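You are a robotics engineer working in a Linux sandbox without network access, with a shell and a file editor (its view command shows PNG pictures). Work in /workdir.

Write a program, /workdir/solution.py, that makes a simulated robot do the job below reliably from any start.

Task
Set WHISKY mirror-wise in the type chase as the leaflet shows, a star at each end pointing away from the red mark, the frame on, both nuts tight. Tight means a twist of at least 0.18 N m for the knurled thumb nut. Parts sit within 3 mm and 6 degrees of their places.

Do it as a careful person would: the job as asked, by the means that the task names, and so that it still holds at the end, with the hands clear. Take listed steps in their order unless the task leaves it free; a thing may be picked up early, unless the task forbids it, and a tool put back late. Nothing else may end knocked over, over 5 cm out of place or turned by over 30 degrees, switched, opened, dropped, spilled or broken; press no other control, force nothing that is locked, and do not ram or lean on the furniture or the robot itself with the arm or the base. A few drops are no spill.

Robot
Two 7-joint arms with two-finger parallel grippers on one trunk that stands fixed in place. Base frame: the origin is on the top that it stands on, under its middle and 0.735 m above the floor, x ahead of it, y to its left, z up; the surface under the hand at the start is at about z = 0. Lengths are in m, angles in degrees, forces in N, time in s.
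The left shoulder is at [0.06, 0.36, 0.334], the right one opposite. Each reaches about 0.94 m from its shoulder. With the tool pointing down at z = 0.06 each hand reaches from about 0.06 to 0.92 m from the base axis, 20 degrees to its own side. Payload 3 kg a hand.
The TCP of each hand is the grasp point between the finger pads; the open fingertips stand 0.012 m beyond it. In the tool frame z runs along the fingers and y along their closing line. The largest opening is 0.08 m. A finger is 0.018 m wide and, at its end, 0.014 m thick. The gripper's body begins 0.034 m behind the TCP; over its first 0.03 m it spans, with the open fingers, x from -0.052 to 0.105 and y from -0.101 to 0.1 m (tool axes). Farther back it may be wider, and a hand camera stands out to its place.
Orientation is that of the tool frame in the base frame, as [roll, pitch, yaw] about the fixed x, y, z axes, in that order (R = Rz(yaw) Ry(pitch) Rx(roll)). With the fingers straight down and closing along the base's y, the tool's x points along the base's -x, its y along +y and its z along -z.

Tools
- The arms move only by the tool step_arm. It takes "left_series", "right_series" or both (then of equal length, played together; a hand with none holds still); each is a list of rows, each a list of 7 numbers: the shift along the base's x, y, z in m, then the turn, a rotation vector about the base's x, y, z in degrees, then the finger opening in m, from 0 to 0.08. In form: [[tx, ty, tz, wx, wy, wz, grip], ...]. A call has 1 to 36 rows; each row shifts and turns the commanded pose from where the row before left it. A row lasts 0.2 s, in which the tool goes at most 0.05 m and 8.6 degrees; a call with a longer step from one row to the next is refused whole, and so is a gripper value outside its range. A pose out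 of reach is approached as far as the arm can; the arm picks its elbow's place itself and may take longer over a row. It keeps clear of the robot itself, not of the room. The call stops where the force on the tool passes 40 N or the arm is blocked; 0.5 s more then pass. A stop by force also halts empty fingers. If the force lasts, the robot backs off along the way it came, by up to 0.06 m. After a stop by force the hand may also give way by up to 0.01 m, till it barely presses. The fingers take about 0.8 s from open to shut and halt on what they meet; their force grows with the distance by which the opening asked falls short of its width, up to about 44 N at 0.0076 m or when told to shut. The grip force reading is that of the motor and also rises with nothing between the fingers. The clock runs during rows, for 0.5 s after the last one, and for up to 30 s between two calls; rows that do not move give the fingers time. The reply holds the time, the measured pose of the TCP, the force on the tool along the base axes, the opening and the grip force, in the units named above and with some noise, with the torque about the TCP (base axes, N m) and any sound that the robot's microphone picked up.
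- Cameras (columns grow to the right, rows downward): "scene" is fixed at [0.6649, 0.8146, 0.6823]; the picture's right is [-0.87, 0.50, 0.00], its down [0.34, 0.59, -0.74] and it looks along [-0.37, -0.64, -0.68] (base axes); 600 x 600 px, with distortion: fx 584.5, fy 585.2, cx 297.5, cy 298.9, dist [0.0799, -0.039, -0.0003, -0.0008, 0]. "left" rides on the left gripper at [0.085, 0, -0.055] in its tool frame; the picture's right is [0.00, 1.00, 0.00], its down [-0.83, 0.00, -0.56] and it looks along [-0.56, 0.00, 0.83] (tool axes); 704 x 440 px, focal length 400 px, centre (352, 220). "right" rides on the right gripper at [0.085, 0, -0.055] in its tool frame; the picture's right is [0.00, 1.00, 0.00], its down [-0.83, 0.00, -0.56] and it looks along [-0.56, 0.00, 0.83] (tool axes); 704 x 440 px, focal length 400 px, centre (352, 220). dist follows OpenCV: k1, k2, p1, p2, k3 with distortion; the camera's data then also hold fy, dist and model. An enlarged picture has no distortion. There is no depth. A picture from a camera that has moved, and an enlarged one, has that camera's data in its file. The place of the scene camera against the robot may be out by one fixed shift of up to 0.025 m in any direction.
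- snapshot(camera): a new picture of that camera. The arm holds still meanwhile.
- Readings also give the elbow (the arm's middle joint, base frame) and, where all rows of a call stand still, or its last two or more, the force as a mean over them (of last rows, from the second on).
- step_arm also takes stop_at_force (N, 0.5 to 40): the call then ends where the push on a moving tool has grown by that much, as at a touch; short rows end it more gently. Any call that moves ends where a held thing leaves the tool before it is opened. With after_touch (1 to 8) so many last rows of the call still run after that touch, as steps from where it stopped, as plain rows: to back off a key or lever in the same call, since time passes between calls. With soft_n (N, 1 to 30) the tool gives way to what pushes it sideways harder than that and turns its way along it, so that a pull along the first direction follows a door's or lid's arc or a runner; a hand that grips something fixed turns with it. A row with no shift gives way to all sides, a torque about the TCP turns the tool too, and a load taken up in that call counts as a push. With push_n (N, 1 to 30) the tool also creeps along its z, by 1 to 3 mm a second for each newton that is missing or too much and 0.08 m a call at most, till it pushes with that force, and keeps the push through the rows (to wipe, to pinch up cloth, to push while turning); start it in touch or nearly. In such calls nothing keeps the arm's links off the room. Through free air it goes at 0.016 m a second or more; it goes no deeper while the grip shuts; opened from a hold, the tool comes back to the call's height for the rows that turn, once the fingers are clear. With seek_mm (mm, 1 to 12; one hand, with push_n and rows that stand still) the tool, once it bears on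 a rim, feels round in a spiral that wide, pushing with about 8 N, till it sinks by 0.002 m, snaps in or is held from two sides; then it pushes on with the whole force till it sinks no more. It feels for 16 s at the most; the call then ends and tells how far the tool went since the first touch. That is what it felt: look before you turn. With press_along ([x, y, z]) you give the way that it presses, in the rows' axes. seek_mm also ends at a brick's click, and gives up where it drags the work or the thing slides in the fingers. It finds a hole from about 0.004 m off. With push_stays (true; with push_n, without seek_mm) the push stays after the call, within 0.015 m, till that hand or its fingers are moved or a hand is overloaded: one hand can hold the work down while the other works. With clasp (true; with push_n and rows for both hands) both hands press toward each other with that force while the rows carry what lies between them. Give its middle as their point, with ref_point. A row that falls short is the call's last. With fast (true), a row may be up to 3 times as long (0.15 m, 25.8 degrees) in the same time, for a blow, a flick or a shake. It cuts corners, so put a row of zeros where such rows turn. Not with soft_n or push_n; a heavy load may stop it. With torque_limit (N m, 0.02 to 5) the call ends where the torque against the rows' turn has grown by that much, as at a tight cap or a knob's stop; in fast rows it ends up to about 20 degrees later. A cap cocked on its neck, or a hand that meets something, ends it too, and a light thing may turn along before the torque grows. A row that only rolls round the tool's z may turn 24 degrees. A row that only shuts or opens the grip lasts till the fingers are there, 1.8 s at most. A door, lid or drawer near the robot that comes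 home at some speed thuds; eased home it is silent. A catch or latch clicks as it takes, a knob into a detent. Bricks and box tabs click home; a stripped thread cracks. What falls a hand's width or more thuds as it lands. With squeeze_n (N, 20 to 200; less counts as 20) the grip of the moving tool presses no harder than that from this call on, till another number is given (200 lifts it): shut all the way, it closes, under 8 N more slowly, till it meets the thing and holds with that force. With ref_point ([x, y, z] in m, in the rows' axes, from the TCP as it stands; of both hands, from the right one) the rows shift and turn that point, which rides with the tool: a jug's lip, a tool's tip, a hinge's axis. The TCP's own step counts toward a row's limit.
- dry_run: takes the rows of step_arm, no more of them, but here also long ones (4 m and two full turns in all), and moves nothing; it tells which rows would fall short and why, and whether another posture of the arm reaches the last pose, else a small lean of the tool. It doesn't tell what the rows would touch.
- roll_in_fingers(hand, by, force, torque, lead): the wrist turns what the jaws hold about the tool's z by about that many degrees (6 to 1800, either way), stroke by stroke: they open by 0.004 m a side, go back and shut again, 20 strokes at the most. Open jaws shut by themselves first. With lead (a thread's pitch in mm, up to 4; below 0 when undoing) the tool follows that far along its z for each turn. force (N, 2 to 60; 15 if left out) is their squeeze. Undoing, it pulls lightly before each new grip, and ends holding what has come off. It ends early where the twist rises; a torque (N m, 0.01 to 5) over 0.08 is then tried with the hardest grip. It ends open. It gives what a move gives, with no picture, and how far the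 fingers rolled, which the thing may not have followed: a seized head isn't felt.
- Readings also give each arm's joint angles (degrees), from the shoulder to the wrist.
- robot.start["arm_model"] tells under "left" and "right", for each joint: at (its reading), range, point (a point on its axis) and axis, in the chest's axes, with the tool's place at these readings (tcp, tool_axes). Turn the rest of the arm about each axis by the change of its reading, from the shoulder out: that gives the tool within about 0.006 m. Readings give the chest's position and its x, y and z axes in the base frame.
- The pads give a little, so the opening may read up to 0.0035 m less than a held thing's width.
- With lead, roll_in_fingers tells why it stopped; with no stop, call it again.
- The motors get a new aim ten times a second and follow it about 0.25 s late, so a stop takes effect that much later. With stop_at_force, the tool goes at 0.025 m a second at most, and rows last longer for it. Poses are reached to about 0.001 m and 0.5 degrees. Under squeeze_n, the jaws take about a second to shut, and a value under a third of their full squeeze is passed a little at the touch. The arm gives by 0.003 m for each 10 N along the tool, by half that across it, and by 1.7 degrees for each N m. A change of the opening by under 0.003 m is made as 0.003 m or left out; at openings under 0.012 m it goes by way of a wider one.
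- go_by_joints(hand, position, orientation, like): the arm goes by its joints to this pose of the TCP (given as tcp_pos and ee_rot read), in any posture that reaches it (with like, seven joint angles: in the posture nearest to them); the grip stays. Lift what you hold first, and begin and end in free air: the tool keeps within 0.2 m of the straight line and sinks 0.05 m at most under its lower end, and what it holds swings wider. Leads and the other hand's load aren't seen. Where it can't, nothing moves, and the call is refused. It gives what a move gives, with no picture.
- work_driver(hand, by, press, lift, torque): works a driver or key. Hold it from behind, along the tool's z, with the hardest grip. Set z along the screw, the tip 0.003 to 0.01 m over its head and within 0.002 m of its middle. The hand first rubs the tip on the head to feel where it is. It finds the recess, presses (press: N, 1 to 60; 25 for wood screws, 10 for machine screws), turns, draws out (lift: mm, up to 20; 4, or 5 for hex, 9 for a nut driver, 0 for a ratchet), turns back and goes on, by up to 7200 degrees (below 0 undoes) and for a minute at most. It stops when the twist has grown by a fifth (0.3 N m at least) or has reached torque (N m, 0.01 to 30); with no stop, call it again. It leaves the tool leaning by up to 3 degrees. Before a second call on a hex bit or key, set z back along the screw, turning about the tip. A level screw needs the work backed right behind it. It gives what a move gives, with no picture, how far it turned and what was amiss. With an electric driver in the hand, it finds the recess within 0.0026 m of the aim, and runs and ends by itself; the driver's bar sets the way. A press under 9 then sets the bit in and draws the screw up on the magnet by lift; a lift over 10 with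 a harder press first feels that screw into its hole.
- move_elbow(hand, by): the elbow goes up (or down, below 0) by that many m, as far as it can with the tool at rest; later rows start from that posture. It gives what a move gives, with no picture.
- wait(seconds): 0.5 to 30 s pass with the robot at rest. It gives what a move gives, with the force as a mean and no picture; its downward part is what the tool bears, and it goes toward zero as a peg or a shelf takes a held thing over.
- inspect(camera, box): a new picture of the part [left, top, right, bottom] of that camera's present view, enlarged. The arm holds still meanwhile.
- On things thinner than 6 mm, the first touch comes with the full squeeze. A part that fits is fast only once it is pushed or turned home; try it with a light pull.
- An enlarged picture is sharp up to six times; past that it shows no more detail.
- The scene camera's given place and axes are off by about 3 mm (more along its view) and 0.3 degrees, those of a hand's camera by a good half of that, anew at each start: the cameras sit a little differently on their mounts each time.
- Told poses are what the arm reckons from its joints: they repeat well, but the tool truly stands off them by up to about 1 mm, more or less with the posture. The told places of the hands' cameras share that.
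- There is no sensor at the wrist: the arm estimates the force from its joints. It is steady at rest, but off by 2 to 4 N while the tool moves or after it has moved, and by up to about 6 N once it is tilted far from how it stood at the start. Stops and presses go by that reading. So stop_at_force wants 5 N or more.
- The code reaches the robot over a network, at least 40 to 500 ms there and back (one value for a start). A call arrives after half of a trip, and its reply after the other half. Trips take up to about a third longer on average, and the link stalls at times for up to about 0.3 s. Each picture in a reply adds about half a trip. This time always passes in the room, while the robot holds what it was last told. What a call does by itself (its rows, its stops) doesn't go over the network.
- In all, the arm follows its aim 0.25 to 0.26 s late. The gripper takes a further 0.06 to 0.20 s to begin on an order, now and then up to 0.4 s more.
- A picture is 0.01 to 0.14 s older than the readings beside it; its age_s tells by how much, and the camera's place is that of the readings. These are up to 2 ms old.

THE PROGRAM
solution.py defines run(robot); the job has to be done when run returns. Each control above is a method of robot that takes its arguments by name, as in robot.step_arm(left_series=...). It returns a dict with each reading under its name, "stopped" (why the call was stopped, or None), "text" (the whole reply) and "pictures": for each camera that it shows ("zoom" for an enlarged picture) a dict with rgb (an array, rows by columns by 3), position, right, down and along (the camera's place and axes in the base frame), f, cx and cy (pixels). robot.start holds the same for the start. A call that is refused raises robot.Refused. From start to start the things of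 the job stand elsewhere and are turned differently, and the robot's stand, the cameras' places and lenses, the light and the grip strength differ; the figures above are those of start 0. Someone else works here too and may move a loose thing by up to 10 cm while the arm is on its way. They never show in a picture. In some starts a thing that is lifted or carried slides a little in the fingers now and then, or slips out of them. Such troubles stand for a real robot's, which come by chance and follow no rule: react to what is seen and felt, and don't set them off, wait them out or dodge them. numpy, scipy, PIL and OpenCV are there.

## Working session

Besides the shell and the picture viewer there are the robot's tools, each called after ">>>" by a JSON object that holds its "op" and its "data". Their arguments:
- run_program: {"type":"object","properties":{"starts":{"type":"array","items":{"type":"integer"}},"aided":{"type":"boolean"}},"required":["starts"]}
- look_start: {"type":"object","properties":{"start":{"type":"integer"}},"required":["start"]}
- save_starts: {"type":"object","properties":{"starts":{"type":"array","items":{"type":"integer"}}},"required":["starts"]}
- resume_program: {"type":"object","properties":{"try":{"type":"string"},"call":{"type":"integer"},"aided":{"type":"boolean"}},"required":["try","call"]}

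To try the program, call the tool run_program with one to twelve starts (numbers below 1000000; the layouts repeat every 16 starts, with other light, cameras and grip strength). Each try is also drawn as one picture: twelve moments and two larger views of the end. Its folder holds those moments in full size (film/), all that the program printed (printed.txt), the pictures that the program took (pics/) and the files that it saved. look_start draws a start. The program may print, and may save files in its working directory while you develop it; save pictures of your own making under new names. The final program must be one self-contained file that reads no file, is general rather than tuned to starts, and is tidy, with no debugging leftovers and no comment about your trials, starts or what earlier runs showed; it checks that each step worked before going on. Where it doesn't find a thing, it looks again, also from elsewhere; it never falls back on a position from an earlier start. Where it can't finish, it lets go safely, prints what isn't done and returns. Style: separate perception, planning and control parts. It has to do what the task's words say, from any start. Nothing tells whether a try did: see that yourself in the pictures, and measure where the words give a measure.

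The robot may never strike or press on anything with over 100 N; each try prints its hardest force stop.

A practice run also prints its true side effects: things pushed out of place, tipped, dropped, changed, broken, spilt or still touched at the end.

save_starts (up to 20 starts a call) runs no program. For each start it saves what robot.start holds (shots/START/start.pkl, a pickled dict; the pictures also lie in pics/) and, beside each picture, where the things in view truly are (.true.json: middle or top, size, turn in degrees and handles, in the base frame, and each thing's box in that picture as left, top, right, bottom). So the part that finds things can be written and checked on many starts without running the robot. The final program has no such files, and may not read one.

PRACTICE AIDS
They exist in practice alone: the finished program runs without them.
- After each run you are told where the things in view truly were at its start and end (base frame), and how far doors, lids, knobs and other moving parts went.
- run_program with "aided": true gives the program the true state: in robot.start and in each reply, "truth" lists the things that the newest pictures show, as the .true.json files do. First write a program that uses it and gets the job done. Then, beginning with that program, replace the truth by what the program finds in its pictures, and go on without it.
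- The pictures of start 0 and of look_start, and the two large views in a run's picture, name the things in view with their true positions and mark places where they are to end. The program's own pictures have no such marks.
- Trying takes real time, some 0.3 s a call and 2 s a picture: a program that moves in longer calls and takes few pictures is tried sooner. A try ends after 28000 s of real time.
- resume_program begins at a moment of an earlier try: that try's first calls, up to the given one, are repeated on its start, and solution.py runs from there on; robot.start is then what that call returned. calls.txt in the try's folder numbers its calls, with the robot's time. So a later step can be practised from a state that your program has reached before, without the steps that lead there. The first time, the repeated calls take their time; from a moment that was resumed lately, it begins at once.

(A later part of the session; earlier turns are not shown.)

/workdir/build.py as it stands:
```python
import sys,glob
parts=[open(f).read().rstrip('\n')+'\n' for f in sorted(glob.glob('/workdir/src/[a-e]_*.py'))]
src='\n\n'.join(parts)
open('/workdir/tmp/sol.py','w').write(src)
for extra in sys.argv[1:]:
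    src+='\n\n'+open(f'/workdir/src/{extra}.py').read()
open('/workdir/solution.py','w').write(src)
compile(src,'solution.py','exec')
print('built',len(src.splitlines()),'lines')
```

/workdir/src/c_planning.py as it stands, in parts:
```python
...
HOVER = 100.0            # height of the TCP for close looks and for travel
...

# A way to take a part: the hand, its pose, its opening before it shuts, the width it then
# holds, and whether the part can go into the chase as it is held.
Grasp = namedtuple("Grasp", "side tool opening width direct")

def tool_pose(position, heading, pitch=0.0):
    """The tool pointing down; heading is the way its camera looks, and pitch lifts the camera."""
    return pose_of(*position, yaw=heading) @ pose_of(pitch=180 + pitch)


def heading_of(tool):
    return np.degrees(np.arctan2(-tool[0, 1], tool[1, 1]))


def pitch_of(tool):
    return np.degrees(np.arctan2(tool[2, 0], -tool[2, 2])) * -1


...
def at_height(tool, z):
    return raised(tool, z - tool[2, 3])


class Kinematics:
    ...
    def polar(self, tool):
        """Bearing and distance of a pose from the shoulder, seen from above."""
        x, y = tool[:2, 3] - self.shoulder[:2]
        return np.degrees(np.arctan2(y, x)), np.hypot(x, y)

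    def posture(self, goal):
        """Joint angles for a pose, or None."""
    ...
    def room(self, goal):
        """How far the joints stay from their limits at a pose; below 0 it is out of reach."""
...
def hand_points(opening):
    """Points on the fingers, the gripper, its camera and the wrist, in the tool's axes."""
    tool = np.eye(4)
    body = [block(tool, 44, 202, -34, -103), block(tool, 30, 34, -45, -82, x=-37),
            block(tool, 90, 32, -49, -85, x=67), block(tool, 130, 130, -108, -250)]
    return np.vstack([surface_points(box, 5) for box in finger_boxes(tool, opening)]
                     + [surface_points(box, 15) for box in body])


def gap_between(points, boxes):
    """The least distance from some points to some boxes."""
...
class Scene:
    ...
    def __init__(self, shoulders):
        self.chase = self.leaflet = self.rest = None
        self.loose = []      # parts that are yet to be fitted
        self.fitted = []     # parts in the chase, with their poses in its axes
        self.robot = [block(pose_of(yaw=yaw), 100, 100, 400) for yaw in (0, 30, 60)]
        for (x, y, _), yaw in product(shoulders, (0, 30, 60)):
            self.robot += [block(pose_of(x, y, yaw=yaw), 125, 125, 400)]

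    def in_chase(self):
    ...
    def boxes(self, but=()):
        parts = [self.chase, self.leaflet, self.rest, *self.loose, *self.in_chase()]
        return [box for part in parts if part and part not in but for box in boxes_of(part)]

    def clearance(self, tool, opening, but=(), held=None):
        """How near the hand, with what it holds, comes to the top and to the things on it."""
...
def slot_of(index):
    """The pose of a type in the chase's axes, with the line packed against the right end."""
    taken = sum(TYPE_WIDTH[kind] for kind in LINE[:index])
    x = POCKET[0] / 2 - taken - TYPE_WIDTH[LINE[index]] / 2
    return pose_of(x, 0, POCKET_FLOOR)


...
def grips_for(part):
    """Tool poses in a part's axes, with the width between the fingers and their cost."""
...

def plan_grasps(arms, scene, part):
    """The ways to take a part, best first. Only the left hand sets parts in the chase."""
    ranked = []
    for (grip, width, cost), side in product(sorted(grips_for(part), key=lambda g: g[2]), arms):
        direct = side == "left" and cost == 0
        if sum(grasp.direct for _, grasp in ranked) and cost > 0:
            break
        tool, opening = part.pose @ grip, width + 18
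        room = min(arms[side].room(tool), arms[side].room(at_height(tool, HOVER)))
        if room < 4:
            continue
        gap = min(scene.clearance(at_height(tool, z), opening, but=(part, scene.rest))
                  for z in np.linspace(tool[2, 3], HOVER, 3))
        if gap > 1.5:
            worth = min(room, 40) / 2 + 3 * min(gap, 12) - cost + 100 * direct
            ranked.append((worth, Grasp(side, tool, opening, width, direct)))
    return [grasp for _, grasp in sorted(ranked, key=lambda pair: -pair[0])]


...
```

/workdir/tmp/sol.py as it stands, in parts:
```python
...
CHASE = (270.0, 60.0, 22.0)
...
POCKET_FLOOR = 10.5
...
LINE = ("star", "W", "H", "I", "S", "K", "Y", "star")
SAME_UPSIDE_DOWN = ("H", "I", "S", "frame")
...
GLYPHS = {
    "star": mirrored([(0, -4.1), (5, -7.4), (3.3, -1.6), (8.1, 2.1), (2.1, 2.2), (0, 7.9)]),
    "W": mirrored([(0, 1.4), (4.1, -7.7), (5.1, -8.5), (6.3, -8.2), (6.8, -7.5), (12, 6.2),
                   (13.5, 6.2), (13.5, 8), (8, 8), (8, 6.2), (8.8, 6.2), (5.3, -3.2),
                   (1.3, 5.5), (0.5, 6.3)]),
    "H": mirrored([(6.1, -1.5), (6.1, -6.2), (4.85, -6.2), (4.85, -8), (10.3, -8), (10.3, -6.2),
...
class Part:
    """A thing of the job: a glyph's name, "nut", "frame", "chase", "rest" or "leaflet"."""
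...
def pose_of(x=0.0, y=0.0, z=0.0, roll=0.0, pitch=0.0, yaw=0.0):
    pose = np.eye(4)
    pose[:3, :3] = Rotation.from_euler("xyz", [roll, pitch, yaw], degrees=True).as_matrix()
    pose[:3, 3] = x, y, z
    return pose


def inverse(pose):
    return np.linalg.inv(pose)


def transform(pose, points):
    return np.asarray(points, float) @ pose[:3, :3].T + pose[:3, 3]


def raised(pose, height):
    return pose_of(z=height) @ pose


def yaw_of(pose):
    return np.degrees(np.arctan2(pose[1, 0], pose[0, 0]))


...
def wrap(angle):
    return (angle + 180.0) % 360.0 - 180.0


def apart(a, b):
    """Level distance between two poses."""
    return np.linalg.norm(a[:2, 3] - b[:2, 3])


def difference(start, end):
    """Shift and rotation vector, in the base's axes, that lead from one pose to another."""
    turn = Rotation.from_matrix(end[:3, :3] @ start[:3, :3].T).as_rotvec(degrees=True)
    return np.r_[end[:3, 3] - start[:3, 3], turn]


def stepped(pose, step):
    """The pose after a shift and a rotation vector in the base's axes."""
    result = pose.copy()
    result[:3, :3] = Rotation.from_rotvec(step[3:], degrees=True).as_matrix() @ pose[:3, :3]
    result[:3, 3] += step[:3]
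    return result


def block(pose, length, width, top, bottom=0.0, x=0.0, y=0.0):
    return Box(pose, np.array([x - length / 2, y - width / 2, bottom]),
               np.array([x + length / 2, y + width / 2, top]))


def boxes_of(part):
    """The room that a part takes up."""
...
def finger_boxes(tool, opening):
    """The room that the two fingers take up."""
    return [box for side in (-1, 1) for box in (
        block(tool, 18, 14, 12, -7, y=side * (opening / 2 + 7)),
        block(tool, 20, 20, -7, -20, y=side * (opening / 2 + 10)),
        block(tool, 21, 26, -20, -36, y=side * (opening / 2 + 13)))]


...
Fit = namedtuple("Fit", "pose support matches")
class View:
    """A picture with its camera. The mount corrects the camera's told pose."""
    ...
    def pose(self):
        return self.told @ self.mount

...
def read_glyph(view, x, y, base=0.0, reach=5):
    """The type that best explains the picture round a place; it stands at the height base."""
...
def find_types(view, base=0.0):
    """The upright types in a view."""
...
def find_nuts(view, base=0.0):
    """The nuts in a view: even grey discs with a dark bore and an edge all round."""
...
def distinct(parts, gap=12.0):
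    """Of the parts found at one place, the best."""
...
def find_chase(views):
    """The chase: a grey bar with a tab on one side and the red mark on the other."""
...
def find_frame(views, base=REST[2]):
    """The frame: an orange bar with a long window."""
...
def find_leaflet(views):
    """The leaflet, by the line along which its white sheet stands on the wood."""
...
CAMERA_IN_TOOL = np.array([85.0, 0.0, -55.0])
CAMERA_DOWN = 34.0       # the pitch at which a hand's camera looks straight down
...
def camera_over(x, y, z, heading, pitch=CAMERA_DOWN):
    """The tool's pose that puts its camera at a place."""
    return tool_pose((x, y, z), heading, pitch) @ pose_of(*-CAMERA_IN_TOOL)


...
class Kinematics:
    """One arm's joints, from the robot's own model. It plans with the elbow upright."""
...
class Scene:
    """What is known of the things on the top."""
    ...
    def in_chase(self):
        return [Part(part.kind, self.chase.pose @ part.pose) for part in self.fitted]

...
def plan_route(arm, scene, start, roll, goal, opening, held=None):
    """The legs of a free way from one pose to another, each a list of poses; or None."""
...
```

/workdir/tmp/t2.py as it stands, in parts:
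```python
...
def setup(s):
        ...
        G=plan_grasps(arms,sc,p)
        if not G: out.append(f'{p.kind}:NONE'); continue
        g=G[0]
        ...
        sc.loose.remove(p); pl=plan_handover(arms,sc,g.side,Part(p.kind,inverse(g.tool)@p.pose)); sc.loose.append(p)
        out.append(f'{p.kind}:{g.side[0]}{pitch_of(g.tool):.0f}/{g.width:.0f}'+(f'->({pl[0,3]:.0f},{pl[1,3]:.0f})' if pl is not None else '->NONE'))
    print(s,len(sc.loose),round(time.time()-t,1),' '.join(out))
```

```bash
cd /workdir && sed -i 's/    return np.degrees(np.arctan2(tool\[2, 0\], -tool\[2, 2\])) \* -1/    return np.degrees(np.arctan2(tool[2, 0], -tool[2, 2]))/' src/c_planning.py && python3 build.py && cat > tmp/t3.py <<'E'
from t2 import *
for s in (8,):
    st,arms,sc=setup(s)
    for p in sc.loose:
        if p.kind=='star' and p.pose[1,3]>400:
            print(p.pose[:2,3],yaw_of(p.pose),arms['left'].polar(p.pose),arms['right'].polar(p.pose))
            for h in(0,180,90,270):
                for pitch in(0,15,-15,30,-30,45,-45):
                    t=p.pose@tool_pose((0,0,32),h,pitch)
                    print(h,pitch,[round(arms['left'].room(at_height(t,z)),1) for z in(32,100)],round(sc.clearance(t,38,but=(p,)),1),np.round(arms['left'].posture(t)))
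# right arm room at the slots
for s in range(16):
    st,arms,sc=setup(s)
    print(s,[[round(max(min(arms[a].room(at_height(sc.chase.pose@slot_of(i)@tool_pose((0,0,32),h),z)) for z in(42,100)) for h in hh)) for i in(0,2,4,6,7)] for a in('right','left') for hh in((0,),(180,))], round(arms['right'].polar(sc.chase.pose)[1]))
E
cd tmp && python3 t3.py
```

```text
built 900 lines
[210. 402.] 40.0 (np.float64(15.703110549512044), np.float64(155.91937018856893)) (np.float64(78.85930300874841), np.float64(776.8390116362592))
0 0 [-86.4, -138.4] 0.0 [-16.  13.  -0. 191.  -0. -25.  24.]
0 15 [-38.7, -81.5] 0.0 [ -1.   4.  -0. 182.  57.  11. -19.]
0 -15 [-80.2, -110.4] 0.0 [ -0.  41.   0. 190.  11. -63.  34.]
0 30 [-12.3, -29.9] 6.6 [-19.   5.  -0. 176.  23.  29.  -1.]
0 -30 [-273.6, -184.9] 0.0 [-27. -86.  -0. 229. -39.  10.  50.]
0 45 [35.8, 19.9] 20.5 [-24.  13.   0. 167.  16.  45.   0.]
0 -45 [-334.3, -1.0] -7.5 [-62. -88.   0. 241. -46. -22.  28.]
180 0 [-86.7, -139.2] 0.0 [ -16.   13.    0.  191.    0.  -25. -156.]
180 15 [-80.4, -108.3] 0.0 [  -0.   41.    0.  190.   11.  -63. -146.]
180 -15 [-39.3, -81.9] 20.4 [  -1.    4.   -0.  182.   57.   11. -199.]
180 30 [-274.0, -185.6] 0.0 [ -28.  -86.   -0.  229.  -39.   10. -131.]
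180 -30 [-12.8, -30.2] 22.1 [ -19.    5.   -0.  177.   22.   28. -181.]
180 45 [-334.8, -1.0] 0.0 [ -62.  -88.   -0.  241.  -45.  -22. -153.]
180 -45 [21.1, 19.6] -7.5 [ -24.   13.    0.  167.   16.   45. -180.]
90 0 [-86.4, -138.4] 0.0 [-16.  13.   0. 191.   0. -25. 114.]
90 15 [-14.2, -1.0] 0.0 [ -8.   5.   0. 177. 128.  16.  -7.]
90 -15 [-24.0, -101.1] 0.0 [ -28.    5.   -0.  179.  -92.   15. -166.]
90 30 [-31.0, -126.7] 0.0 [-27.   4.  -0. 180. 110.  31.  -8.]
90 -30 [-18.2, -57.6] 0.0 [  -8.    5.    0.  178.  -62.   29. -176.]
90 45 [-21.8, -84.0] 0.0 [-48.  10.  -0. 178.  91.  45. -12.]
90 -45 [13.8, -13.6] -7.5 [   5.   11.    0.  171.  -47.   43. -177.]
270 0 [-86.7, -139.2] 0.0 [-16.  13.  -0. 191.  -0. -25. -66.]
270 15 [-24.5, -101.5] 0.0 [-28.   5.   0. 179. -91.  15.  14.]
270 -15 [-14.7, -1.0] 0.0 [  -8.    5.   -0.  177.  128.   16. -186.]
270 30 [-18.6, -57.9] 0.0 [ -8.   5.   0. 178. -62.  29.   4.]
270 -30 [-31.5, -128.6] 0.0 [ -27.    4.   -0.  180.  110.   31. -188.]
270 45 [13.5, -13.7] 1.9 [  6.  11.   0. 171. -46.  43.   3.]
270 -45 [-22.4, -85.0] -7.5 [ -48.   10.   -0.  178.   91.   44. -192.]
0 [[39, 38, 37, 36, 36], [61, 55, 50, 43, 38], [24, 37, 38, 40, 41], [24, 37, 38, 40, 41]] 689
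1 [[37, 35, 31, -1, -1], [50, 40, 31, -1, -1], [39, 41, 43, 46, 47], [39, 41, 43, 46, 47]] 773
2 [[39, 38, 37, 36, 36], [63, 57, 52, 45, 41], [26, 37, 38, 40, 41], [26, 37, 38, 40, 41]] 676
3 [[35, 34, 33, -1, -1], [52, 43, 35, -1, -1], [21, 37, 39, 41, 43], [21, 37, 39, 41, 43]] 762
4 [[42, 40, 39, 35, 27], [57, 50, 44, 35, 27], [28, 38, 40, 42, 43], [28, 38, 40, 42, 44]] 723
5 [[33, 32, 31, 31, 30], [63, 56, 51, 44, 40], [28, 36, 38, 39, 40], [27, 35, 38, 39, 40]] 681
6 [[40, 39, 36, -28, -1], [52, 43, 36, -28, -1], [38, 41, 43, 45, 47], [38, 41, 43, 45, 47]] 758
7 [[33, 32, 22, -1, -1], [48, 37, 23, -1, -1], [41, 43, 45, 47, 49], [40, 43, 45, 47, 49]] 788
8 [[43, 41, 40, 39, 38], [54, 59, 63, 59, 56], [19, 20, 25, 34, 37], [18, 21, 25, 35, 37]] 591
9 [[41, 39, 38, 37, 37], [58, 63, 58, 53, 50], [20, 25, 33, 38, 39], [20, 26, 33, 38, 39]] 628
10 [[36, 34, 34, 33, 33], [61, 55, 50, 42, 38], [37, 38, 40, 42, 43], [33, 38, 40, 42, 43]] 690
11 [[38, 36, 36, 35, 34], [60, 60, 56, 50, 46], [33, 37, 38, 40, 41], [27, 36, 38, 40, 41]] 651
12 [[41, 40, 39, 38, 37], [61, 55, 50, 43, 39], [6, 20, 33, 38, 40], [6, 20, 33, 38, 40]] 688
13 [[41, 39, 38, 37, 37], [58, 63, 59, 53, 50], [20, 26, 34, 38, 39], [20, 26, 33, 38, 39]] 628
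14 [[37, 36, 35, 34, 34], [57, 63, 59, 54, 50], [24, 27, 33, 38, 38], [20, 27, 33, 38, 38]] 626
15 [[42, 40, 39, 35, 27], [57, 50, 44, 35, 27], [18, 37, 39, 41, 42], [19, 37, 39, 41, 43]] 724
```

```bash
cd /workdir && df -h . | tail -1 && python3 - <<'E'
import re
p='src/c_planning.py'; s=open(p).read()
s=s.replace('''# A way to take a part: the hand, its pose, its opening before it shuts, the width it then
# holds, and whether the part can go into the chase as it is held.
Grasp = namedtuple("Grasp", "side tool opening width direct")''','''STROKE = 80.0            # a nut is turned by this much at a time, so the fingers miss the stars

# A way to take a part: the hand, its pose, its opening before it shuts, the width it then
# holds, and the part's place in the chase's axes, if it can go there as it is held.
Grasp = namedtuple("Grasp", "side tool opening width place")''').replace("in view\n\nSTROKE","in view\nSTROKE")
s=s.replace("block(tool, 130, 130, -108, -250)","block(tool, 100, 100, -108, -250)")
s=s.replace('''        self.robot = [block(pose_of(yaw=yaw), 100, 100, 400) for yaw in (0, 30, 60)]
        for (x, y, _), yaw in product(shoulders, (0, 30, 60)):
            self.robot += [block(pose_of(x, y, yaw=yaw), 125, 125, 400)]
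''','''        self.robot = [block(pose_of(x, y, yaw=yaw), 110, 110, 400)
                      for (x, y, _), yaw in product([(0, 0, 0), *shoulders], (0, 30, 60))]
''')
a=s.index('def plan_grasps'); 
s=s[:a]+'''def reach_at(arm, tool):
    """The joints' room at a pose and at the hovering height over it."""
    room = arm.room(tool)
    return min(room, arm.room(at_height(tool, HOVER))) if room > 0 else room


def placings(part, place, grip):
    """The equally good poses of a part in the chase, each with the tool poses that it takes."""
    if part.kind == "nut":
        poses = [place @ pose_of(yaw=yaw - heading_of(grip)) for yaw in (0, 180)]
        return [(pose, [pose @ pose_of(yaw=turn) @ grip for turn in (-STROKE / 2, STROKE / 2)])
                for pose in poses if abs(pitch_of(grip)) < 1]
    poses = [place, place @ pose_of(yaw=180)] if part.kind in SAME_UPSIDE_DOWN else [place]
    square = abs(grip[1, 1]) > 0.9 and abs(pitch_of(grip)) < 20
    return [(pose, [pose @ grip]) for pose in poses if square]


def plan_grasps(arms, scene, part, place):
    """The ways to take a part, best first; the best ones bring it straight to its place."""
    ranked = []
    for (grip, width, cost), side in product(sorted(grips_for(part), key=lambda g: g[2]), arms):
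        if cost > 5 and sum(grasp.place is not None for _, grasp in ranked) > 1:
            break
        tool, opening = part.pose @ grip, width + 18
        room = reach_at(arms[side], tool)
        if room < 4:
            continue
        gap = min(scene.clearance(at_height(tool, z), opening, but=(part, scene.rest))
                  for z in np.linspace(tool[2, 3], HOVER, 3))
        if gap < 1.5:
            continue
        ends = [(min(reach_at(arms[side], scene.chase.pose @ pose) for pose in tools), placed)
                for placed, tools in placings(part, place, grip)]
        end_room, placed = max(ends, key=lambda end: end[0], default=(0, None))
        direct = end_room > 15
        worth = min(room, 30) / 2 + 3 * min(gap, 12) - cost + 8 * (side == "left")
        ranked.append((worth + direct * (100 + min(end_room, 30) / 2),
                       Grasp(side, tool, opening, width, placed if direct else None)))
    return [grasp for _, grasp in sorted(ranked, key=lambda pair: -pair[0])]


def plan_set_down(arms, scene, side, held, place):
    """A free pose on the top where a held part can be left, and taken straight to its place."""
    middle = np.mean([arm.shoulder for arm in arms.values()], axis=0)
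    spots = [scene.chase.pose @ pose_of(x, y) for x in range(-320, 321, 40) for y in range(-280, 1, 40)]
    for spot in sorted(spots, key=lambda spot: apart(spot, scene.chase.pose) + apart(spot, pose_of(*middle)) / 2):
        if gap_between(spot[None, :3, 3], scene.boxes() + scene.robot) < 50 or not on_top(scene, spot):
            continue
        bearing = arms[side].polar(spot)[0]
        for turn in (0, 180, 45, 225, -45, 135, 90, 270):
            pose = pose_of(*spot[:2, 3], yaw=bearing + turn)
            tool = pose @ inverse(held.pose)
            if reach_at(arms[side], tool) < 20 or scene.clearance(tool, 50) < 7:
                continue
            square = [grip for grip, _, cost in grips_for(Part(held.kind, pose)) if cost == 0]
            if max(reach_at(arms["left"], pose @ grip) for grip in square[:2]) < 15:
                break
            grasps = plan_grasps(arms, scene, Part(held.kind, pose), place)
            if grasps and grasps[0].place is not None:
                return pose
    return None


def on_top(scene, spot):
    """Whether a spot lies among the places where things were seen to stand."""
    corners = cv2.convexHull(np.array(scene.standing, np.float32))
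    return cv2.pointPolygonTest(corners, tuple(map(float, spot[:2, 3])), True) > 0
'''
s=s.replace('''        self.fitted = []     # parts in the chase, with their poses in its axes
''','''        self.fitted = []     # parts in the chase, with their poses in its axes
        self.standing = [shoulder[:2] for shoulder in shoulders]    # places known to be on the top
''')
open(p,'w').write(s)
E
cat > tmp/t2b.py <<'E'
from t2 import *
for s in range(16):
    st,arms,sc=setup(s); t=time.time(); out=[]
    sc.loose=distinct(sc.loose); sc.standing+=[p.pose[:2,3] for p in sc.loose+[sc.leaflet]]
    jobs=[(k,slot_of(i)) for i,k in enumerate(LINE)]+[('frame',pose_of(z=22)),('nut',pose_of(113,0,36)),('nut',pose_of(-113,0,36))]
    for k,place in jobs:
        p=min([p for p in sc.loose if p.kind==k],key=lambda p:p.pose[1,3])
        G=plan_grasps(arms,sc,p,place); sc.loose.remove(p)
        if not G: out.append(f'{p.kind}:NONE'); continue
        g=G[0]; o=f'{p.kind}:{g.side[0]}{pitch_of(g.tool):.0f}'.replace('-0','0')
        if g.place is None:
            pl=plan_set_down(arms,sc,g.side,Part(p.kind,inverse(g.tool)@p.pose),place)
            o+=f'/{g.width:.0f}'+(f'->({pl[0,3]:.0f},{pl[1,3]:.0f})' if pl is not None else '->NONE')
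        out.append(o); sc.fitted.append(Part(k,place))
    print(s,round(time.time()-t,1),' '.join(out))
E
python3 build.py && cd tmp && python3 t2b.py
```

```text
/dev/vda        252G  1.8G   80G   3% /
built 927 lines
0 0.8 star:r0 W:r0 H:r0 I:l0 S:r0 K:l0 Y:r0 star:l0 frame:l0 nut:l0 nut:r0
1 0.9 star:r0 W:l0 H:r0 I:l0 S:l0 K:l0 Y:r15 star:l0 frame:l0 nut:l0 nut:l0
2 1.1 star:r0/23->(246,90) W:r0 H:r-15 I:r0 S:r0 K:l0 Y:r0 star:l0 frame:l0 nut:l0 nut:l0
3 1.5 star:r0 W:l0 H:l0 I:l0 S:l0 K:l0 Y:r0/20->(209,69) star:l0 frame:l0 nut:r0 nut:l0
4 2.6 star:r0 W:l0 H:r0/24->(178,55) I:r0 S:r0 K:l0 Y:r0 star:l0 frame:l0 nut:l0 nut:r0/26->NONE
5 1.3 star:r0 W:r0 H:r0 I:l0 S:r0 K:l15/22->(178,45) Y:r0 star:r0 frame:l0 nut:l0 nut:l0
6 1.0 star:r0 W:r0 H:r0 I:l0 S:r0 K:l0 Y:r15 star:l0 frame:l0 nut:l0 nut:l0
7 1.0 star:r0 W:l0 H:r0 I:l0 S:r0 K:l0 Y:r0/20->(390,334) star:l0 frame:l0 nut:l0 nut:l0
8 1.1 star:r0 W:r0 H:l0/24->(179,30) I:l0 S:r0 K:r0 Y:r0 star:r0 frame:l0 nut:l0 nut:l0
9 1.0 star:r0 W:r0 H:l0 I:r0 S:r0 K:l0 Y:r0 star:l15 frame:l0 nut:l0 nut:l0
10 1.0 star:r0 W:r0 H:l0 I:r0 S:r0 K:l0 Y:r0 star:l15 frame:l0 nut:l0 nut:l0
11 0.8 star:r0 W:r0 H:r0 I:r0 S:r0 K:l0 Y:r0 star:l15 frame:l0 nut:l0 nut:l0
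12 0.8 star:r0 W:r0 H:r0 I:r0 S:r0 K:l0 Y:r0 star:l0 frame:l0 nut:r0 nut:r0
13 0.9 star:r0 W:l15 H:r0 I:r0 S:r0 K:l0 Y:r0 star:l0 frame:l0 nut:l0 nut:l0
14 0.8 star:r0 W:r0 H:r0 I:r0 S:r0 K:l0 Y:r0 star:l0 frame:l0 nut:l0 nut:l0
15 0.9 star:r0 W:r0 H:r0 I:r0 S:r0 K:l0 Y:r0 star:l0 frame:l0 nut:r0 nut:l0
```

```bash
cd /workdir && python3 - <<'E'
p='src/c_planning.py'; s=open(p).read()
s=s.replace('''            square = [grip for grip, _, cost in grips_for(Part(held.kind, pose)) if cost == 0]
            if max(reach_at(arms["left"], pose @ grip) for grip in square[:2]) < 15:
                break
            grasps = plan_grasps(arms, scene, Part(held.kind, pose), place)
            if grasps and grasps[0].place is not None:
                return pose
''','''            grasps = plan_grasps(arms, scene, Part(held.kind, pose), place, worst=0)
            if grasps and grasps[0].place is not None:
                return pose
''')
s=s.replace("def plan_grasps(arms, scene, part, place):","def plan_grasps(arms, scene, part, place, worst=np.inf):")
s=s.replace("if cost > 5 and sum(grasp.place is not None for _, grasp in ranked) > 1:","if cost > worst or (cost > 5 and sum(grasp.place is not None for _, grasp in ranked) > 1):")
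open(p,'w').write(s)
E
cat > src/d_control.py <<'E'
# ======================================================================================
# Control
# ======================================================================================

MOST_ROWS = 36
STILL = np.zeros(6)


class Setback(Exception):
    """A step did not work, but may be tried again."""


class Dropped(Setback):
    """The held part has left the fingers."""


class Stuck(Exception):
    """The job cannot be finished."""


def steps_along(poses, shift, turn):
    """Eased steps along a line of poses, none longer than shift and turn."""
    moves = [difference(a, b) for a, b in zip(poses, poses[1:])]
    costs = [max(np.linalg.norm(move[:3]) / shift, np.linalg.norm(move[3:]) / turn, 1e-6) for move in moves]
    marks = np.r_[0, np.cumsum(costs)]
    if marks[-1] < 0.02:
        return []
    count = int(np.ceil(marks[-1] + 0.7))
    speeds = np.minimum(1, np.minimum(np.arange(count) + 0.7, np.arange(count)[::-1] + 0.6))
    path = [poses[0]]
    for mark in np.cumsum(speeds) / speeds.sum() * marks[-1]:
        leg = min(np.searchsorted(marks, mark), len(moves)) - 1
        path.append(stepped(poses[leg], moves[leg] * (mark - marks[leg]) / costs[leg]))
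    return [difference(a, b) for a, b in zip(path, path[1:])]


class Hand:
    """One arm with its gripper and camera. Both hands share the newest readings."""

    def __init__(self, robot, side, readings):
        self.robot, self.side, self.readings = robot, side, readings
        chest = np.eye(4)
        chest[:3, :3] = np.transpose(readings["chest axes"])
        chest[:3, 3] = 1000 * np.array(readings["chest position"])
        self.arm = Kinematics(readings["arm_model"][side], chest, self.pose)
        self.opening = 80.0
        self.mount, self.calibrated = np.eye(4), False
        self.held, self.held_width = None, 0.0    # the held part has its pose in the tool's axes

    def read(self, name):
        return self.readings[f"{self.side}_{name}"]

    @property
    def pose(self):
        return pose_of(*1000 * np.array(self.read("tcp_pos")), *self.read("ee_rot"))

    @property
    def width(self):
        return 1000 * self.read("width")

    def rows(self, steps, openings=None):
        openings = openings or [self.opening] * len(steps)
        return [[*map(float, step[:3] / 1000), *map(float, step[3:]), opening / 1000]
                for step, opening in zip(steps, openings)]

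    def send(self, steps, openings=None, **options):
        """Play steps; the answer is why they were stopped, or None."""
        rows, stopped = self.rows(steps, openings), None
        while rows and not stopped:
            reply = self.robot.step_arm(**{f"{self.side}_series": rows[:MOST_ROWS]}, **options)
            self.readings.update(reply)
            rows, stopped = rows[MOST_ROWS:], reply["stopped"]
            if self.held and self.width < self.held_width - 4:
                kind, self.held = self.held.kind, None
                raise Dropped(f"the {kind} slipped out of the fingers")
        return stopped

    def can_follow(self, poses):
        """Ask the robot whether the arm can go through some poses."""
        steps = [difference(a, b) for a, b in zip([self.pose, *poses], poses)]
        reply = self.robot.dry_run(**{f"{self.side}_series": self.rows(steps)})
        return not reply.get(f"{self.side} hand would fall short")

    def follow(self, legs):
        """Travel through free air, coming to rest at the end of each leg."""
        steps = []
        for leg in legs:
            part = steps_along(leg, 35.0, 7.5)
            steps += part + [STILL] * bool(part)
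        stopped = self.send(steps + [STILL])
        miss = difference(self.pose, legs[-1][-1])
        if stopped or np.linalg.norm(miss[:3]) > 8 or np.linalg.norm(miss[3:]) > 4:
            raise Setback(f"the {self.side} hand did not get where it was to go")

    def feel_to(self, goal, pace=4.0, force=8.0):
        """Go straight and slowly to a pose; the answer is whether something stopped the hand."""
        steps = steps_along([self.pose, goal], pace, 2.0)
        return bool(steps) and bool(self.send(steps + [STILL], stop_at_force=force))

    def settle(self, goal, shift=0.25, turn=0.3, rounds=4, axes=(1, 1, 1, 1, 1, 1)):
        """Work off the error that friction in the joints leaves; False where it meets something."""
        limits = np.array([shift, shift, 2 * shift, 2 * turn, 2 * turn, turn])
        for _ in range(rounds):
            miss = difference(self.pose, goal) * axes
            if np.all(np.abs(miss) <= limits):
                break
            step = miss - np.clip(miss / 2, -0.35, 0.35)
            if self.send([step / 4] * 4 + [STILL], stop_at_force=8.0):
                return False
        return True

    def lift(self, z=HOVER):
        if self.pose[2, 3] < z - 2:
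            self.send(steps_along([self.pose, at_height(self.pose, z)], 15.0, 5.0) + [STILL])

    def open(self, opening):
        self.held, self.opening = None, float(min(opening, 80.0))
        self.send([STILL])

    def shut(self):
        self.opening = 0.0
        self.send([STILL, STILL])

    def load(self):
        """The held part in the base frame."""
        return Part(self.held.kind, self.pose @ self.held.pose)

    def look(self, around=None):
        """A picture from this hand; enlarged round some points if they are given."""
        hidden_by = finger_boxes(self.pose, self.width + 1)
        if around is None:
            return View(self.robot.snapshot(camera=self.side)["pictures"][self.side], self.mount, hidden_by)
        camera = self.pose @ pose_of(*CAMERA_IN_TOOL) @ pose_of(pitch=-CAMERA_DOWN) @ pose_of(yaw=90)
        local = transform(inverse(camera), around)
        size = np.array(self.readings["start_pictures"][self.side]["rgb"].shape[1::-1])
        pixels = local[:, :2] / local[:, 2:] * self.readings["start_pictures"][self.side]["f"] + size / 2
        half = size / 2 * np.clip(np.max((np.ptp(pixels, axis=0) + 24) / size), 0.25, 1.0)
        middle = np.clip((pixels.min(axis=0) + pixels.max(axis=0)) / 2, half, size - half)
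        box = [int(round(value)) for value in (*(middle - half), *(middle + half))]
        return View(self.robot.inspect(camera=self.side, box=box)["pictures"]["zoom"], self.mount, hidden_by)
E
cat > src/e_job.py <<'E'
# ======================================================================================
# The job
# ======================================================================================

PARKING = {"left": (70.0, 400.0, 430.0), "right": (25.0, 330.0, 480.0)}    # bearing, radius, height
SURVEY = [(260, 150, -45), (380, 270, -45), (500, 390, -45)]
LEVEL = (1, 1, 0, 0, 0, 1)


def corners_of(part, margin=0.0):
    return np.vstack([transform(box.pose, list(product(*zip(box.low - margin, box.high + margin))))
                      for box in boxes_of(part)])


class Job:
    def __init__(self, robot):
        readings = dict(robot.start, start_pictures=robot.start["pictures"])
        self.hands = {side: Hand(robot, side, readings) for side in ("left", "right")}
        self.arms = {side: hand.arm for side, hand in self.hands.items()}
        self.scene = Scene([arm.shoulder for arm in self.arms.values()])
        self.working = "right"

    # ---- Getting about

    def route(self, hand, goal):
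        return plan_route(hand.arm, self.scene, hand.pose, hand.read("joint angles")[6], goal,
                          max(hand.width, hand.opening), hand.held)

    def travel(self, hand, goal):
        legs = self.route(hand, goal)
        if legs is None:
            raise Setback(f"the {hand.side} hand has no free way")
        hand.follow(legs)

    def park(self, hand):
        bearing, radius, height = PARKING[hand.side]
        spot = pose_of(*hand.arm.shoulder[:2], height, yaw=bearing) @ pose_of(x=radius)
        self.travel(hand, tool_pose(spot[:3, 3], bearing))

    def use(self, side):
        """Make room for one hand by parking the other."""
        if self.working != side:
            self.park(self.hands[self.working])
            self.working = side
        return self.hands[side]

    # ---- Looking

    def survey(self):
        hand = self.use("left")
        hand.opening, views = 80.0, []
        for x, y, heading in SURVEY:
            self.travel(hand, camera_over(x, y, 450, heading))
            views.append(hand.look())
        self.travel(hand, camera_over(380, 270, 450, -45, 0))
        views.append(hand.look())
        scene = self.scene
        scene.leaflet = scene.leaflet or find_leaflet(views)
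        scene.chase = find_chase(views)
        frame = find_frame(views)
        scene.rest = scene.rest or Part("rest", at_height(frame.pose, 0))
        found = [part for view in views[:3] for part in find_types(view) + find_nuts(view)]
        found = [part for part in found if gap_between(part.pose[None, :3, 3], scene.boxes()) > 8
                 and (part.kind == "nut" or part.score > 0.8)]
        scene.loose = distinct(found) + [frame]
        scene.standing += [part.pose[:2, 3] for part in scene.loose]

    def calibrate(self, hand):
        """Find how the camera sits on the hand, from looks at the chase as the wrist turns."""
        chase = self.scene.chase
        spots = [transform(chase.pose, (x, 0, HOVER)) for x in (0, 40, 80)]
        spot = max(spots, key=lambda spot: min(30, hand.arm.room(tool_pose(spot, hand.arm.polar(chase.pose)[0]))))
        headings = [yaw_of(chase.pose) + turn for turn in (0, 90, 180)]
        fits = []
        for heading in headings:
            self.travel(hand, tool_pose(spot, heading))
            fits.append(fit_edges([hand.look()], chase, (7, 7, 3, 0.5, 0.5, 1.5),
                                  [box for part in self.scene.in_chase() for box in boxes_of(part)]))
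        hand.mount, chase.pose, scatter = calibrate([Fit(chase.pose, None, fit.matches) for fit in fits], hand.mount)
        hand.calibrated = True

    def measure_chase(self, hand, view):
        hidden = [box for part in self.scene.in_chase() for box in boxes_of(part)]
        if hand.held:
            hidden += boxes_of(hand.load())
        fit = fit_edges([view], self.scene.chase, (4, 4, 1.5, 0, 0, 1.5), hidden)
        if fit.support[1] < 0.3:
            raise Setback("the chase is not where it was")
        self.scene.chase.pose = at_height(fit.pose, 0)
        return fit.pose

    def measure_load(self, hand, view):
        spread = (4, 4, 4, 0, 5, 2) if hand.held.kind != "frame" else (4, 2, 2, 1, 3, 1.5)
        fit = fit_edges([view], hand.load(), spread)
        return fit

    # ---- Taking parts

    def take(self, part, grasp):
        hand = self.use(grasp.side)
        if not hand.calibrated:
            self.calibrate(hand)
        hand.opening = grasp.opening
        grip = inverse(part.pose) @ grasp.tool
        self.travel(hand, at_height(grasp.tool, HOVER))
        view = hand.look(corners_of(part, 6))
        guess = part
        if part.kind in GLYPHS:
            guess = read_glyph(view, *part.pose[:2, 3], reach=8)
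            if guess.kind != part.kind or guess.score < 0.6:
                raise Setback(f"the {part.kind} is not where it was")
            if part.kind in SAME_UPSIDE_DOWN and abs(wrap(yaw_of(guess.pose) - yaw_of(part.pose))) > 90:
                guess.pose = guess.pose @ pose_of(yaw=180)
        fit = fit_edges([view], guess, {"nut": (6, 6, 0, 0, 0, 0), "frame": (6, 6, 0, 0, 0, 2)}.get(part.kind, (2, 2, 0, 0, 0, 6)))
        if min(fit.support[:2]) < 0.25:
            raise Setback(f"the {part.kind} is not where it was")
        part.pose = fit.pose
        tool = part.pose @ grip
        hand.follow([[hand.pose, at_height(tool, 70)]])
        if hand.feel_to(tool, 5.0, 10.0):
            raise Setback(f"the fingers met something beside the {part.kind}")
        hand.settle(tool, 0.4, 0.6, 2)
        hand.shut()
        if abs(hand.width - grasp.width) > 2.0:
            hand.open(grasp.opening)
            raise Setback(f"the fingers did not get the {part.kind}")
        hand.held, hand.held_width = Part(part.kind, inverse(hand.pose) @ part.pose), hand.width
        held = inverse(grip)
        held[[0, 2], 3] = hand.held.pose[[0, 2], 3]
        hand.held.pose = held
        self.scene.loose.remove(part)
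        self.measure_load(hand, hand.look(corners_of(hand.load(), 3)))
        hand.lift()
        return hand

    def set_down(self, hand, place):
        pose = plan_set_down(self.arms, self.scene, hand.side, hand.held, place)
        if pose is None:
            raise Stuck(f"there is no room to set the {hand.held.kind} down")
        tool, kind = pose @ inverse(hand.held.pose), hand.held.kind
        self.travel(hand, at_height(tool, HOVER))
        hand.follow([[hand.pose, raised(tool, 15)]])
        hand.feel_to(raised(tool, -0.5), 2.0)
        pose = at_height(hand.load().pose, 0)
        hand.open(hand.width + 16)
        self.scene.loose.append(Part(kind, pose_of(*pose[:2, 3], yaw=yaw_of(pose))))
        hand.lift()

    def fetch(self, kind, place):
        """Get a part into a hand that can bring it to its place; gives the hand and that place."""
        for _ in range(3):
            parts = sorted((part for part in self.scene.loose if part.kind == kind), key=lambda part: -part.score)
            parts = sorted(parts[:2 if kind in ("star", "nut") else 1], key=lambda part: part.pose[1, 3] * np.sign(place[0, 3]))
            options = [(part, grasp) for part in parts
                       for grasp in plan_grasps(self.arms, self.scene, part, place)[:1]]
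            if not options:
                raise Setback(f"no {kind} was found that a hand can take")
            part, grasp = min(options, key=lambda option: option[1].place is None)
            hand = self.take(part, grasp)
            if grasp.place is not None:
                return hand, grasp.place
            self.set_down(hand, place)
        raise Setback(f"the {kind} could not be taken squarely")

    # ---- The steps

    def set_type(self, index):
        hand, place = self.fetch(LINE[index], slot_of(index))
        kind, chase = LINE[index], self.scene.chase.pose

        def tool(gap, height):
            return chase @ pose_of(-gap, 0, height) @ place @ inverse(hand.held.pose)

        self.travel(hand, at_height(tool(3, 0), HOVER))
        chase = self.measure_chase(hand, hand.look())
        self.measure_load(hand, hand.look(corners_of(hand.load(), 3)))
        rim = CHASE[2] - POCKET_FLOOR
        if hand.feel_to(tool(2.5, rim + 3), 5.0):
            raise Setback(f"the {kind} met something over the chase")
        hand.settle(tool(1.2, rim + 3))
        view = hand.look()
        self.measure_chase(hand, view)
        self.measure_load(hand, view)
        hand.feel_to(tool(1.2, 1), 1.5)
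        hand.settle(tool(0 if index < len(LINE) - 1 else 1.2, 0), 0.2, rounds=3)
        hand.open(34)
        hand.lift()
        view = hand.look()
        chase = self.measure_chase(hand, view)
        fit = fit_edges([view], Part(kind, chase @ place), (3, 2, 0, 0, 0, 4))
        self.scene.fitted.append(Part(kind, inverse(chase) @ fit.pose))

    def do(self):
        self.survey()
        for index in range(len(LINE)):
            self.set_type(index)
        self.park(self.hands[self.working])


def run(robot):
    Job(robot).do()
E
cat > src/dev.py <<'E'
# ---------------- development hooks (not part of the final program)
import pickle, sys, traceback, time
np.set_printoptions(precision=2, suppress=True, linewidth=200)
LOG = dict(views=[], fits=[], marks=[]); DEV = dict(truth=[], job=None)

def _who(n=2):
    f = sys._getframe(n); names = []
    while f and len(names) < 3:
        if not f.f_code.co_name.startswith(('_', '<')): names.append(f.f_code.co_name)
        f = f.f_back
    return '<'.join(names)
def _tname(t):
    n = t['name']
    if 'star' in n and 'type' in n: return 'star'
    if 'letter' in n: return n.split()[2].upper()
    for k in ('rest', 'chase', 'frame', 'nut', 'leaflet'):
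        if k in n: return k
def _tpose(t):
    k = _tname(t); p = pose_of(t['centre'][0]*1e3, t['centre'][1]*1e3, t['foot_top_z'][0]*1e3, yaw=t['yaw'])
    return p @ pose_of(y={'chase': -11, 'leaflet': -96.5}.get(k, 0))
def _six(d): return np.r_[d[:3, 3], Rotation.from_matrix(d[:3, :3]).as_euler('xyz', degrees=True)]
def _vs_truth(kind, pose):
    c = [t for t in DEV['truth'] if _tname(t) == kind]
    if not c: return ''
    t = min(c, key=lambda t: apart(_tpose(t), pose)); d = _six(inverse(_tpose(t)) @ pose)
    if kind in SAME_UPSIDE_DOWN: d[5] = wrap(2*d[5])/2
    return f"truth {d[0]:.1f} {d[1]:.1f} {d[2]:.1f} yaw {d[5]:.1f} tilt {t['tilt']}"
class _Robot:
    def __init__(s, r): s.r = r; s.start = r.start; s.Refused = r.Refused; s.n = 0
    def __getattr__(s, name):
        def call(**kw):
            rep = getattr(s.r, name)(**kw); s.n += 1
            if rep.get('truth') is not None: DEV['truth'] = rep['truth']
            if rep.get('pictures'): DEV['pic'] = list(rep['pictures'].values())[0]
            return rep
        return call
_send = Hand.send
def _dev_send(self, steps, openings=None, **o):
    r = '!'
    try:
        r = _send(self, steps, openings, **o); return r
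    finally:
        p = self.pose; rel = ''
        ch = DEV['job'].scene.chase if DEV['job'] else None
        if ch is not None and self.held is not None: rel = f"load@chase {_six(inverse(ch.pose) @ self.load().pose)}"
        print(f"#{self.robot.n} {self.readings['clock']:.0f}s {self.side[0]} {_who()} n{len(steps)} {p[:3,3]} h{heading_of(p):.1f} p{pitch_of(p):.1f} F{self.read('force')} Tz{self.read('torque')[2]} w{self.width:.1f} q{np.round(self.read('joint angles')).astype(int).tolist()} {rel} {r or ''}")
Hand.send = _dev_send
_look = Hand.look
def _dev_look(self, around=None):
    v = _look(self, around); v.id = len(LOG['views']); pic = dict(DEV['pic'])
    pic['png'] = cv2.imencode('.png', np.ascontiguousarray(pic.pop('rgb')), [cv2.IMWRITE_PNG_COMPRESSION, 1])[1].tobytes()
    LOG['views'].append(dict(pic=pic, who=_who(), side=self.side, tool=self.pose, width=self.width, mount=self.mount, truth=DEV['truth'], call=self.robot.n,
        held=self.held and (self.held.kind, self.held.pose.copy()), hidden=[tuple(b) for b in v.hidden_by]))
    print(f"#{self.robot.n} view {v.id} {_who()} f{v.focal:.0f}")
    return v
Hand.look = _dev_look
_fit = fit_edges
def fit_edges(views, part, spread, boxes=(), **kw):
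    r = _fit(views, part, spread, boxes, **kw); who = _who()
    if not who.startswith('find_'):
        LOG['fits'].append(dict(views=[v.id for v in views], kind=part.kind, pose=part.pose.copy(), spread=spread, boxes=[tuple(b) for b in boxes], kw=kw, who=who, out=r.pose, support=r.support,
            members=[(m.kind, m.pose) for m in getattr(part, 'members', ())]))
        print(f"   fit{len(LOG['fits'])-1} {part.kind} {who} move {_six(inverse(part.pose) @ r.pose)} support {r.support} {_vs_truth(part.kind, r.pose)}")
    return r
_calibrate = calibrate
def calibrate(fits, mount):
    r = _calibrate(fits, mount); print('   mount', _six(r[0]), 'scatter', round(r[2], 3)); return r
_survey = Job.survey
def _dev_survey(self, *a, **k):
    try: return _survey(self, *a, **k)
    finally:
        s = self.scene
        for p in [s.chase, s.leaflet, *s.loose]:
            if p: print(f"   seen {p.kind} {p.score:.2f} {_six(p.pose)} {_vs_truth(p.kind, p.pose)}")
Job.survey = _dev_survey
_init = Job.__init__
def _dev_init(self, robot): _init(self, robot); DEV['job'] = self
Job.__init__ = _dev_init
_run = run
def run(robot):
    DEV['truth'] = robot.start.get('truth') or []; t = time.time()
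    try: globals().get('experiment', _run)(_Robot(robot))
    except Exception: print(traceback.format_exc())
    if DEV['job']:
        for p in DEV['job'].scene.fitted: print('fitted', p.kind, _six(p.pose))
    print('real time', round(time.time()-t), 'cpu', round(time.process_time()))
    pickle.dump(LOG, open('log.pkl', 'wb'))
E
python3 build.py dev && python3 - <<'E'
import sys; sys.path.insert(0,'/workdir/tmp')
from sol import *
c=pose_of(*CAMERA_IN_TOOL) @ pose_of(pitch=-CAMERA_DOWN) @ pose_of(yaw=90); print(c.round(2))
E
```

```text
built 1358 lines
[[  0.    -0.83  -0.56  85.  ]
 [  1.     0.     0.     0.  ]
 [  0.    -0.56   0.83 -55.  ]
 [  0.     0.     0.     1.  ]]
```

>>> {"op": "run_program", "data": {"starts": [0], "aided": true}}

```text
start 0: the program ran to its end; ended at 53 s after 18 calls; force stops 0; side effects: none; picture: runs/011_start0/film.png
truly, at the start (base frame, m): steel type chase middle [0.4, 0.236, 0.022], turned -135.0 degrees; brass star type middle [0.216, 0.296, 0.019], turned -71.0 degrees; brass letter k type middle [0.464, 0.443, 0.019], turned 121.0 degrees; brass letter s type middle [0.276, 0.395, 0.019], turned -97.0 degrees; brass letter i type middle [0.388, 0.353, 0.019], turned -64.0 degrees; brass letter h type middle [0.256, 0.22, 0.019], turned 142.0 degrees; brass letter w type middle [0.305, 0.305, 0.019], turned 180.0 degrees; brass star type middle [0.423, 0.412, 0.019], turned -149.0 degrees; orange clamp frame middle [0.493, 0.205, 0.018], turned -135.0 degrees; knurled thumb nut middle [0.314, 0.041, 0.007], turned -155.0 degrees; knurled thumb nut middle [0.209, 0.161, 0.007], turned 80.0 degrees; strap stamp leaflet middle [0.595, 0.035, 0.133], turned -142.0 degrees; frame rest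 middle [0.493, 0.205, 0.007], turned -135.0 degrees
truly, at the end (base frame, m): steel type chase middle [0.4, 0.236, 0.022], turned -135.0 degrees; brass star type middle [0.216, 0.296, 0.019], turned -71.0 degrees; brass letter k type middle [0.464, 0.443, 0.019], turned 121.0 degrees; brass letter s type middle [0.276, 0.395, 0.019], turned -97.0 degrees; brass letter i type middle [0.388, 0.353, 0.019], turned -64.0 degrees; brass letter h type middle [0.256, 0.22, 0.019], turned 142.0 degrees; brass letter w type middle [0.305, 0.305, 0.019], turned 180.0 degrees; brass star type middle [0.423, 0.412, 0.019], turned -149.0 degrees; orange clamp frame middle [0.493, 0.205, 0.018], turned -135.0 degrees; knurled thumb nut middle [0.314, 0.041, 0.007], turned -155.0 degrees; frame rest middle [0.493, 0.205, 0.007], turned -135.0 degrees; strap stamp leaflet middle [0.595, 0.035, 0.133], turned -142.0 degrees
9.86   0.    -0.    -0.    -0.  ] truth 0.4 1.1 0.0 yaw 155.0 tilt 0
   seen frame 0.64 [492.71 205.41  14.    -0.     0.    45.65] truth -0.1 -0.5 0.0 yaw 0.6 tilt 0
#10 29s l follow<travel<park n22 [196.5 735.2 429.6] h69.7 p0.0 F[-0.1, 0.8, -0.8] Tz-0.11 w80.1 q[-55, -30, -12, 133, -6, 76, 6]  
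#11 36s r follow<travel<calibrate n30 [391.8 243.8 100.6] h-135.3 p0.3 F[1.5, -1.2, -0.2] Tz0.06 w80.1 q[57, 41, 5, 94, -5, 45, -161]  
#12 view 4 calibrate<take<fetch f400
   fit0 chase calibrate<take<fetch move [-0.86 -0.86 -1.87 -0.54 -0.33 -0.56] support [0.62 0.72 0.73 0.7  0.82 0.82] truth -0.3 -1.2 -1.9 yaw -0.7 tilt 0
#14 45s r follow<travel<calibrate n39 [392.  243.7 100.6] h-44.7 p-0.2 F[-0.8, 0.2, 0.7] Tz0.12 w80.1 q[96, 51, -42, 91, 40, 54, 84]  
#15 view 5 calibrate<take<fetch f400
   fit1 chase calibrate<take<fetch move [-1.48  0.04 -1.33 -0.68  0.05 -0.49] support [0.69 0.6  0.65 0.64 0.77 0.7 ] truth -1.0 -0.3 -1.3 yaw -0.6 tilt 0
#16 49s r follow<travel<calibrate n15 [391.3 243.6 100.4] h44.8 p-0.1 F[0.5, 0.1, 0.3] Tz0.0 w80.1 q[85, 45, -28, 93, 26, 48, 1]  
#17 view 6 calibrate<take<fetch f400
   fit2 chase calibrate<take<fetch move [-2.67  0.11 -1.88 -0.    0.19 -0.58] support [0.71 0.7  0.78 0.69 0.85 0.78] truth -2.1 -0.3 -1.9 yaw -0.7 tilt 0
   mount [-3.44  0.68 -1.61  0.09  1.45 -2.18] scatter 0.155
#18 53s r follow<travel<take n12 [245.  290.1 100.9] h97.3 p-0.1 F[1.0, 0.0, -0.9] Tz0.04 w37.8 q[44, 46, 36, 96, -34, 49, -4]  
Traceback (most recent call last):
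  File "solution.py", line 1353, in run
    try: globals().get('experiment', _run)(_Robot(robot))
         ~~~~~~~~~~~~~~~~~~~~~~~~~~~~~~~~~^^^^^^^^^^^^^^^
  File "solution.py", line 1269, in run
    Job(robot).do()
    ~~~~~~~~~~~~~^^
  File "solution.py", line 1264, in do
    self.set_type(index)
    ~~~~~~~~~~~~~^^^^^^^
  File "solution.py", line 1236, in set_type
    hand, place = self.fetch(LINE[index], slot_of(index))
                  ~~~~~~~~~~^^^^^^^^^^^^^^^^^^^^^^^^^^^^^
  File "solution.py", line 1227, in fetch
    hand = self.take(part, grasp)
  File "solution.py", line 1173, in take
    self.travel(hand, at_height(grasp.tool, HOVER))
    ~~~~~~~~~~~^^^^^^^^^^^^^^^^^^^^^^^^^^^^^^^^^^^^
  File "solution.py", line 1101, in travel
    hand.follow(legs)
    ~~~~~~~~~~~^^^^^^
  File "solution.py", line 1019, in follow
    raise Setback(f"the {self.side} hand did not get where it was to go")
<run_path>.Setback: the right hand did not get where it was to go

real time 37 cpu 11
```

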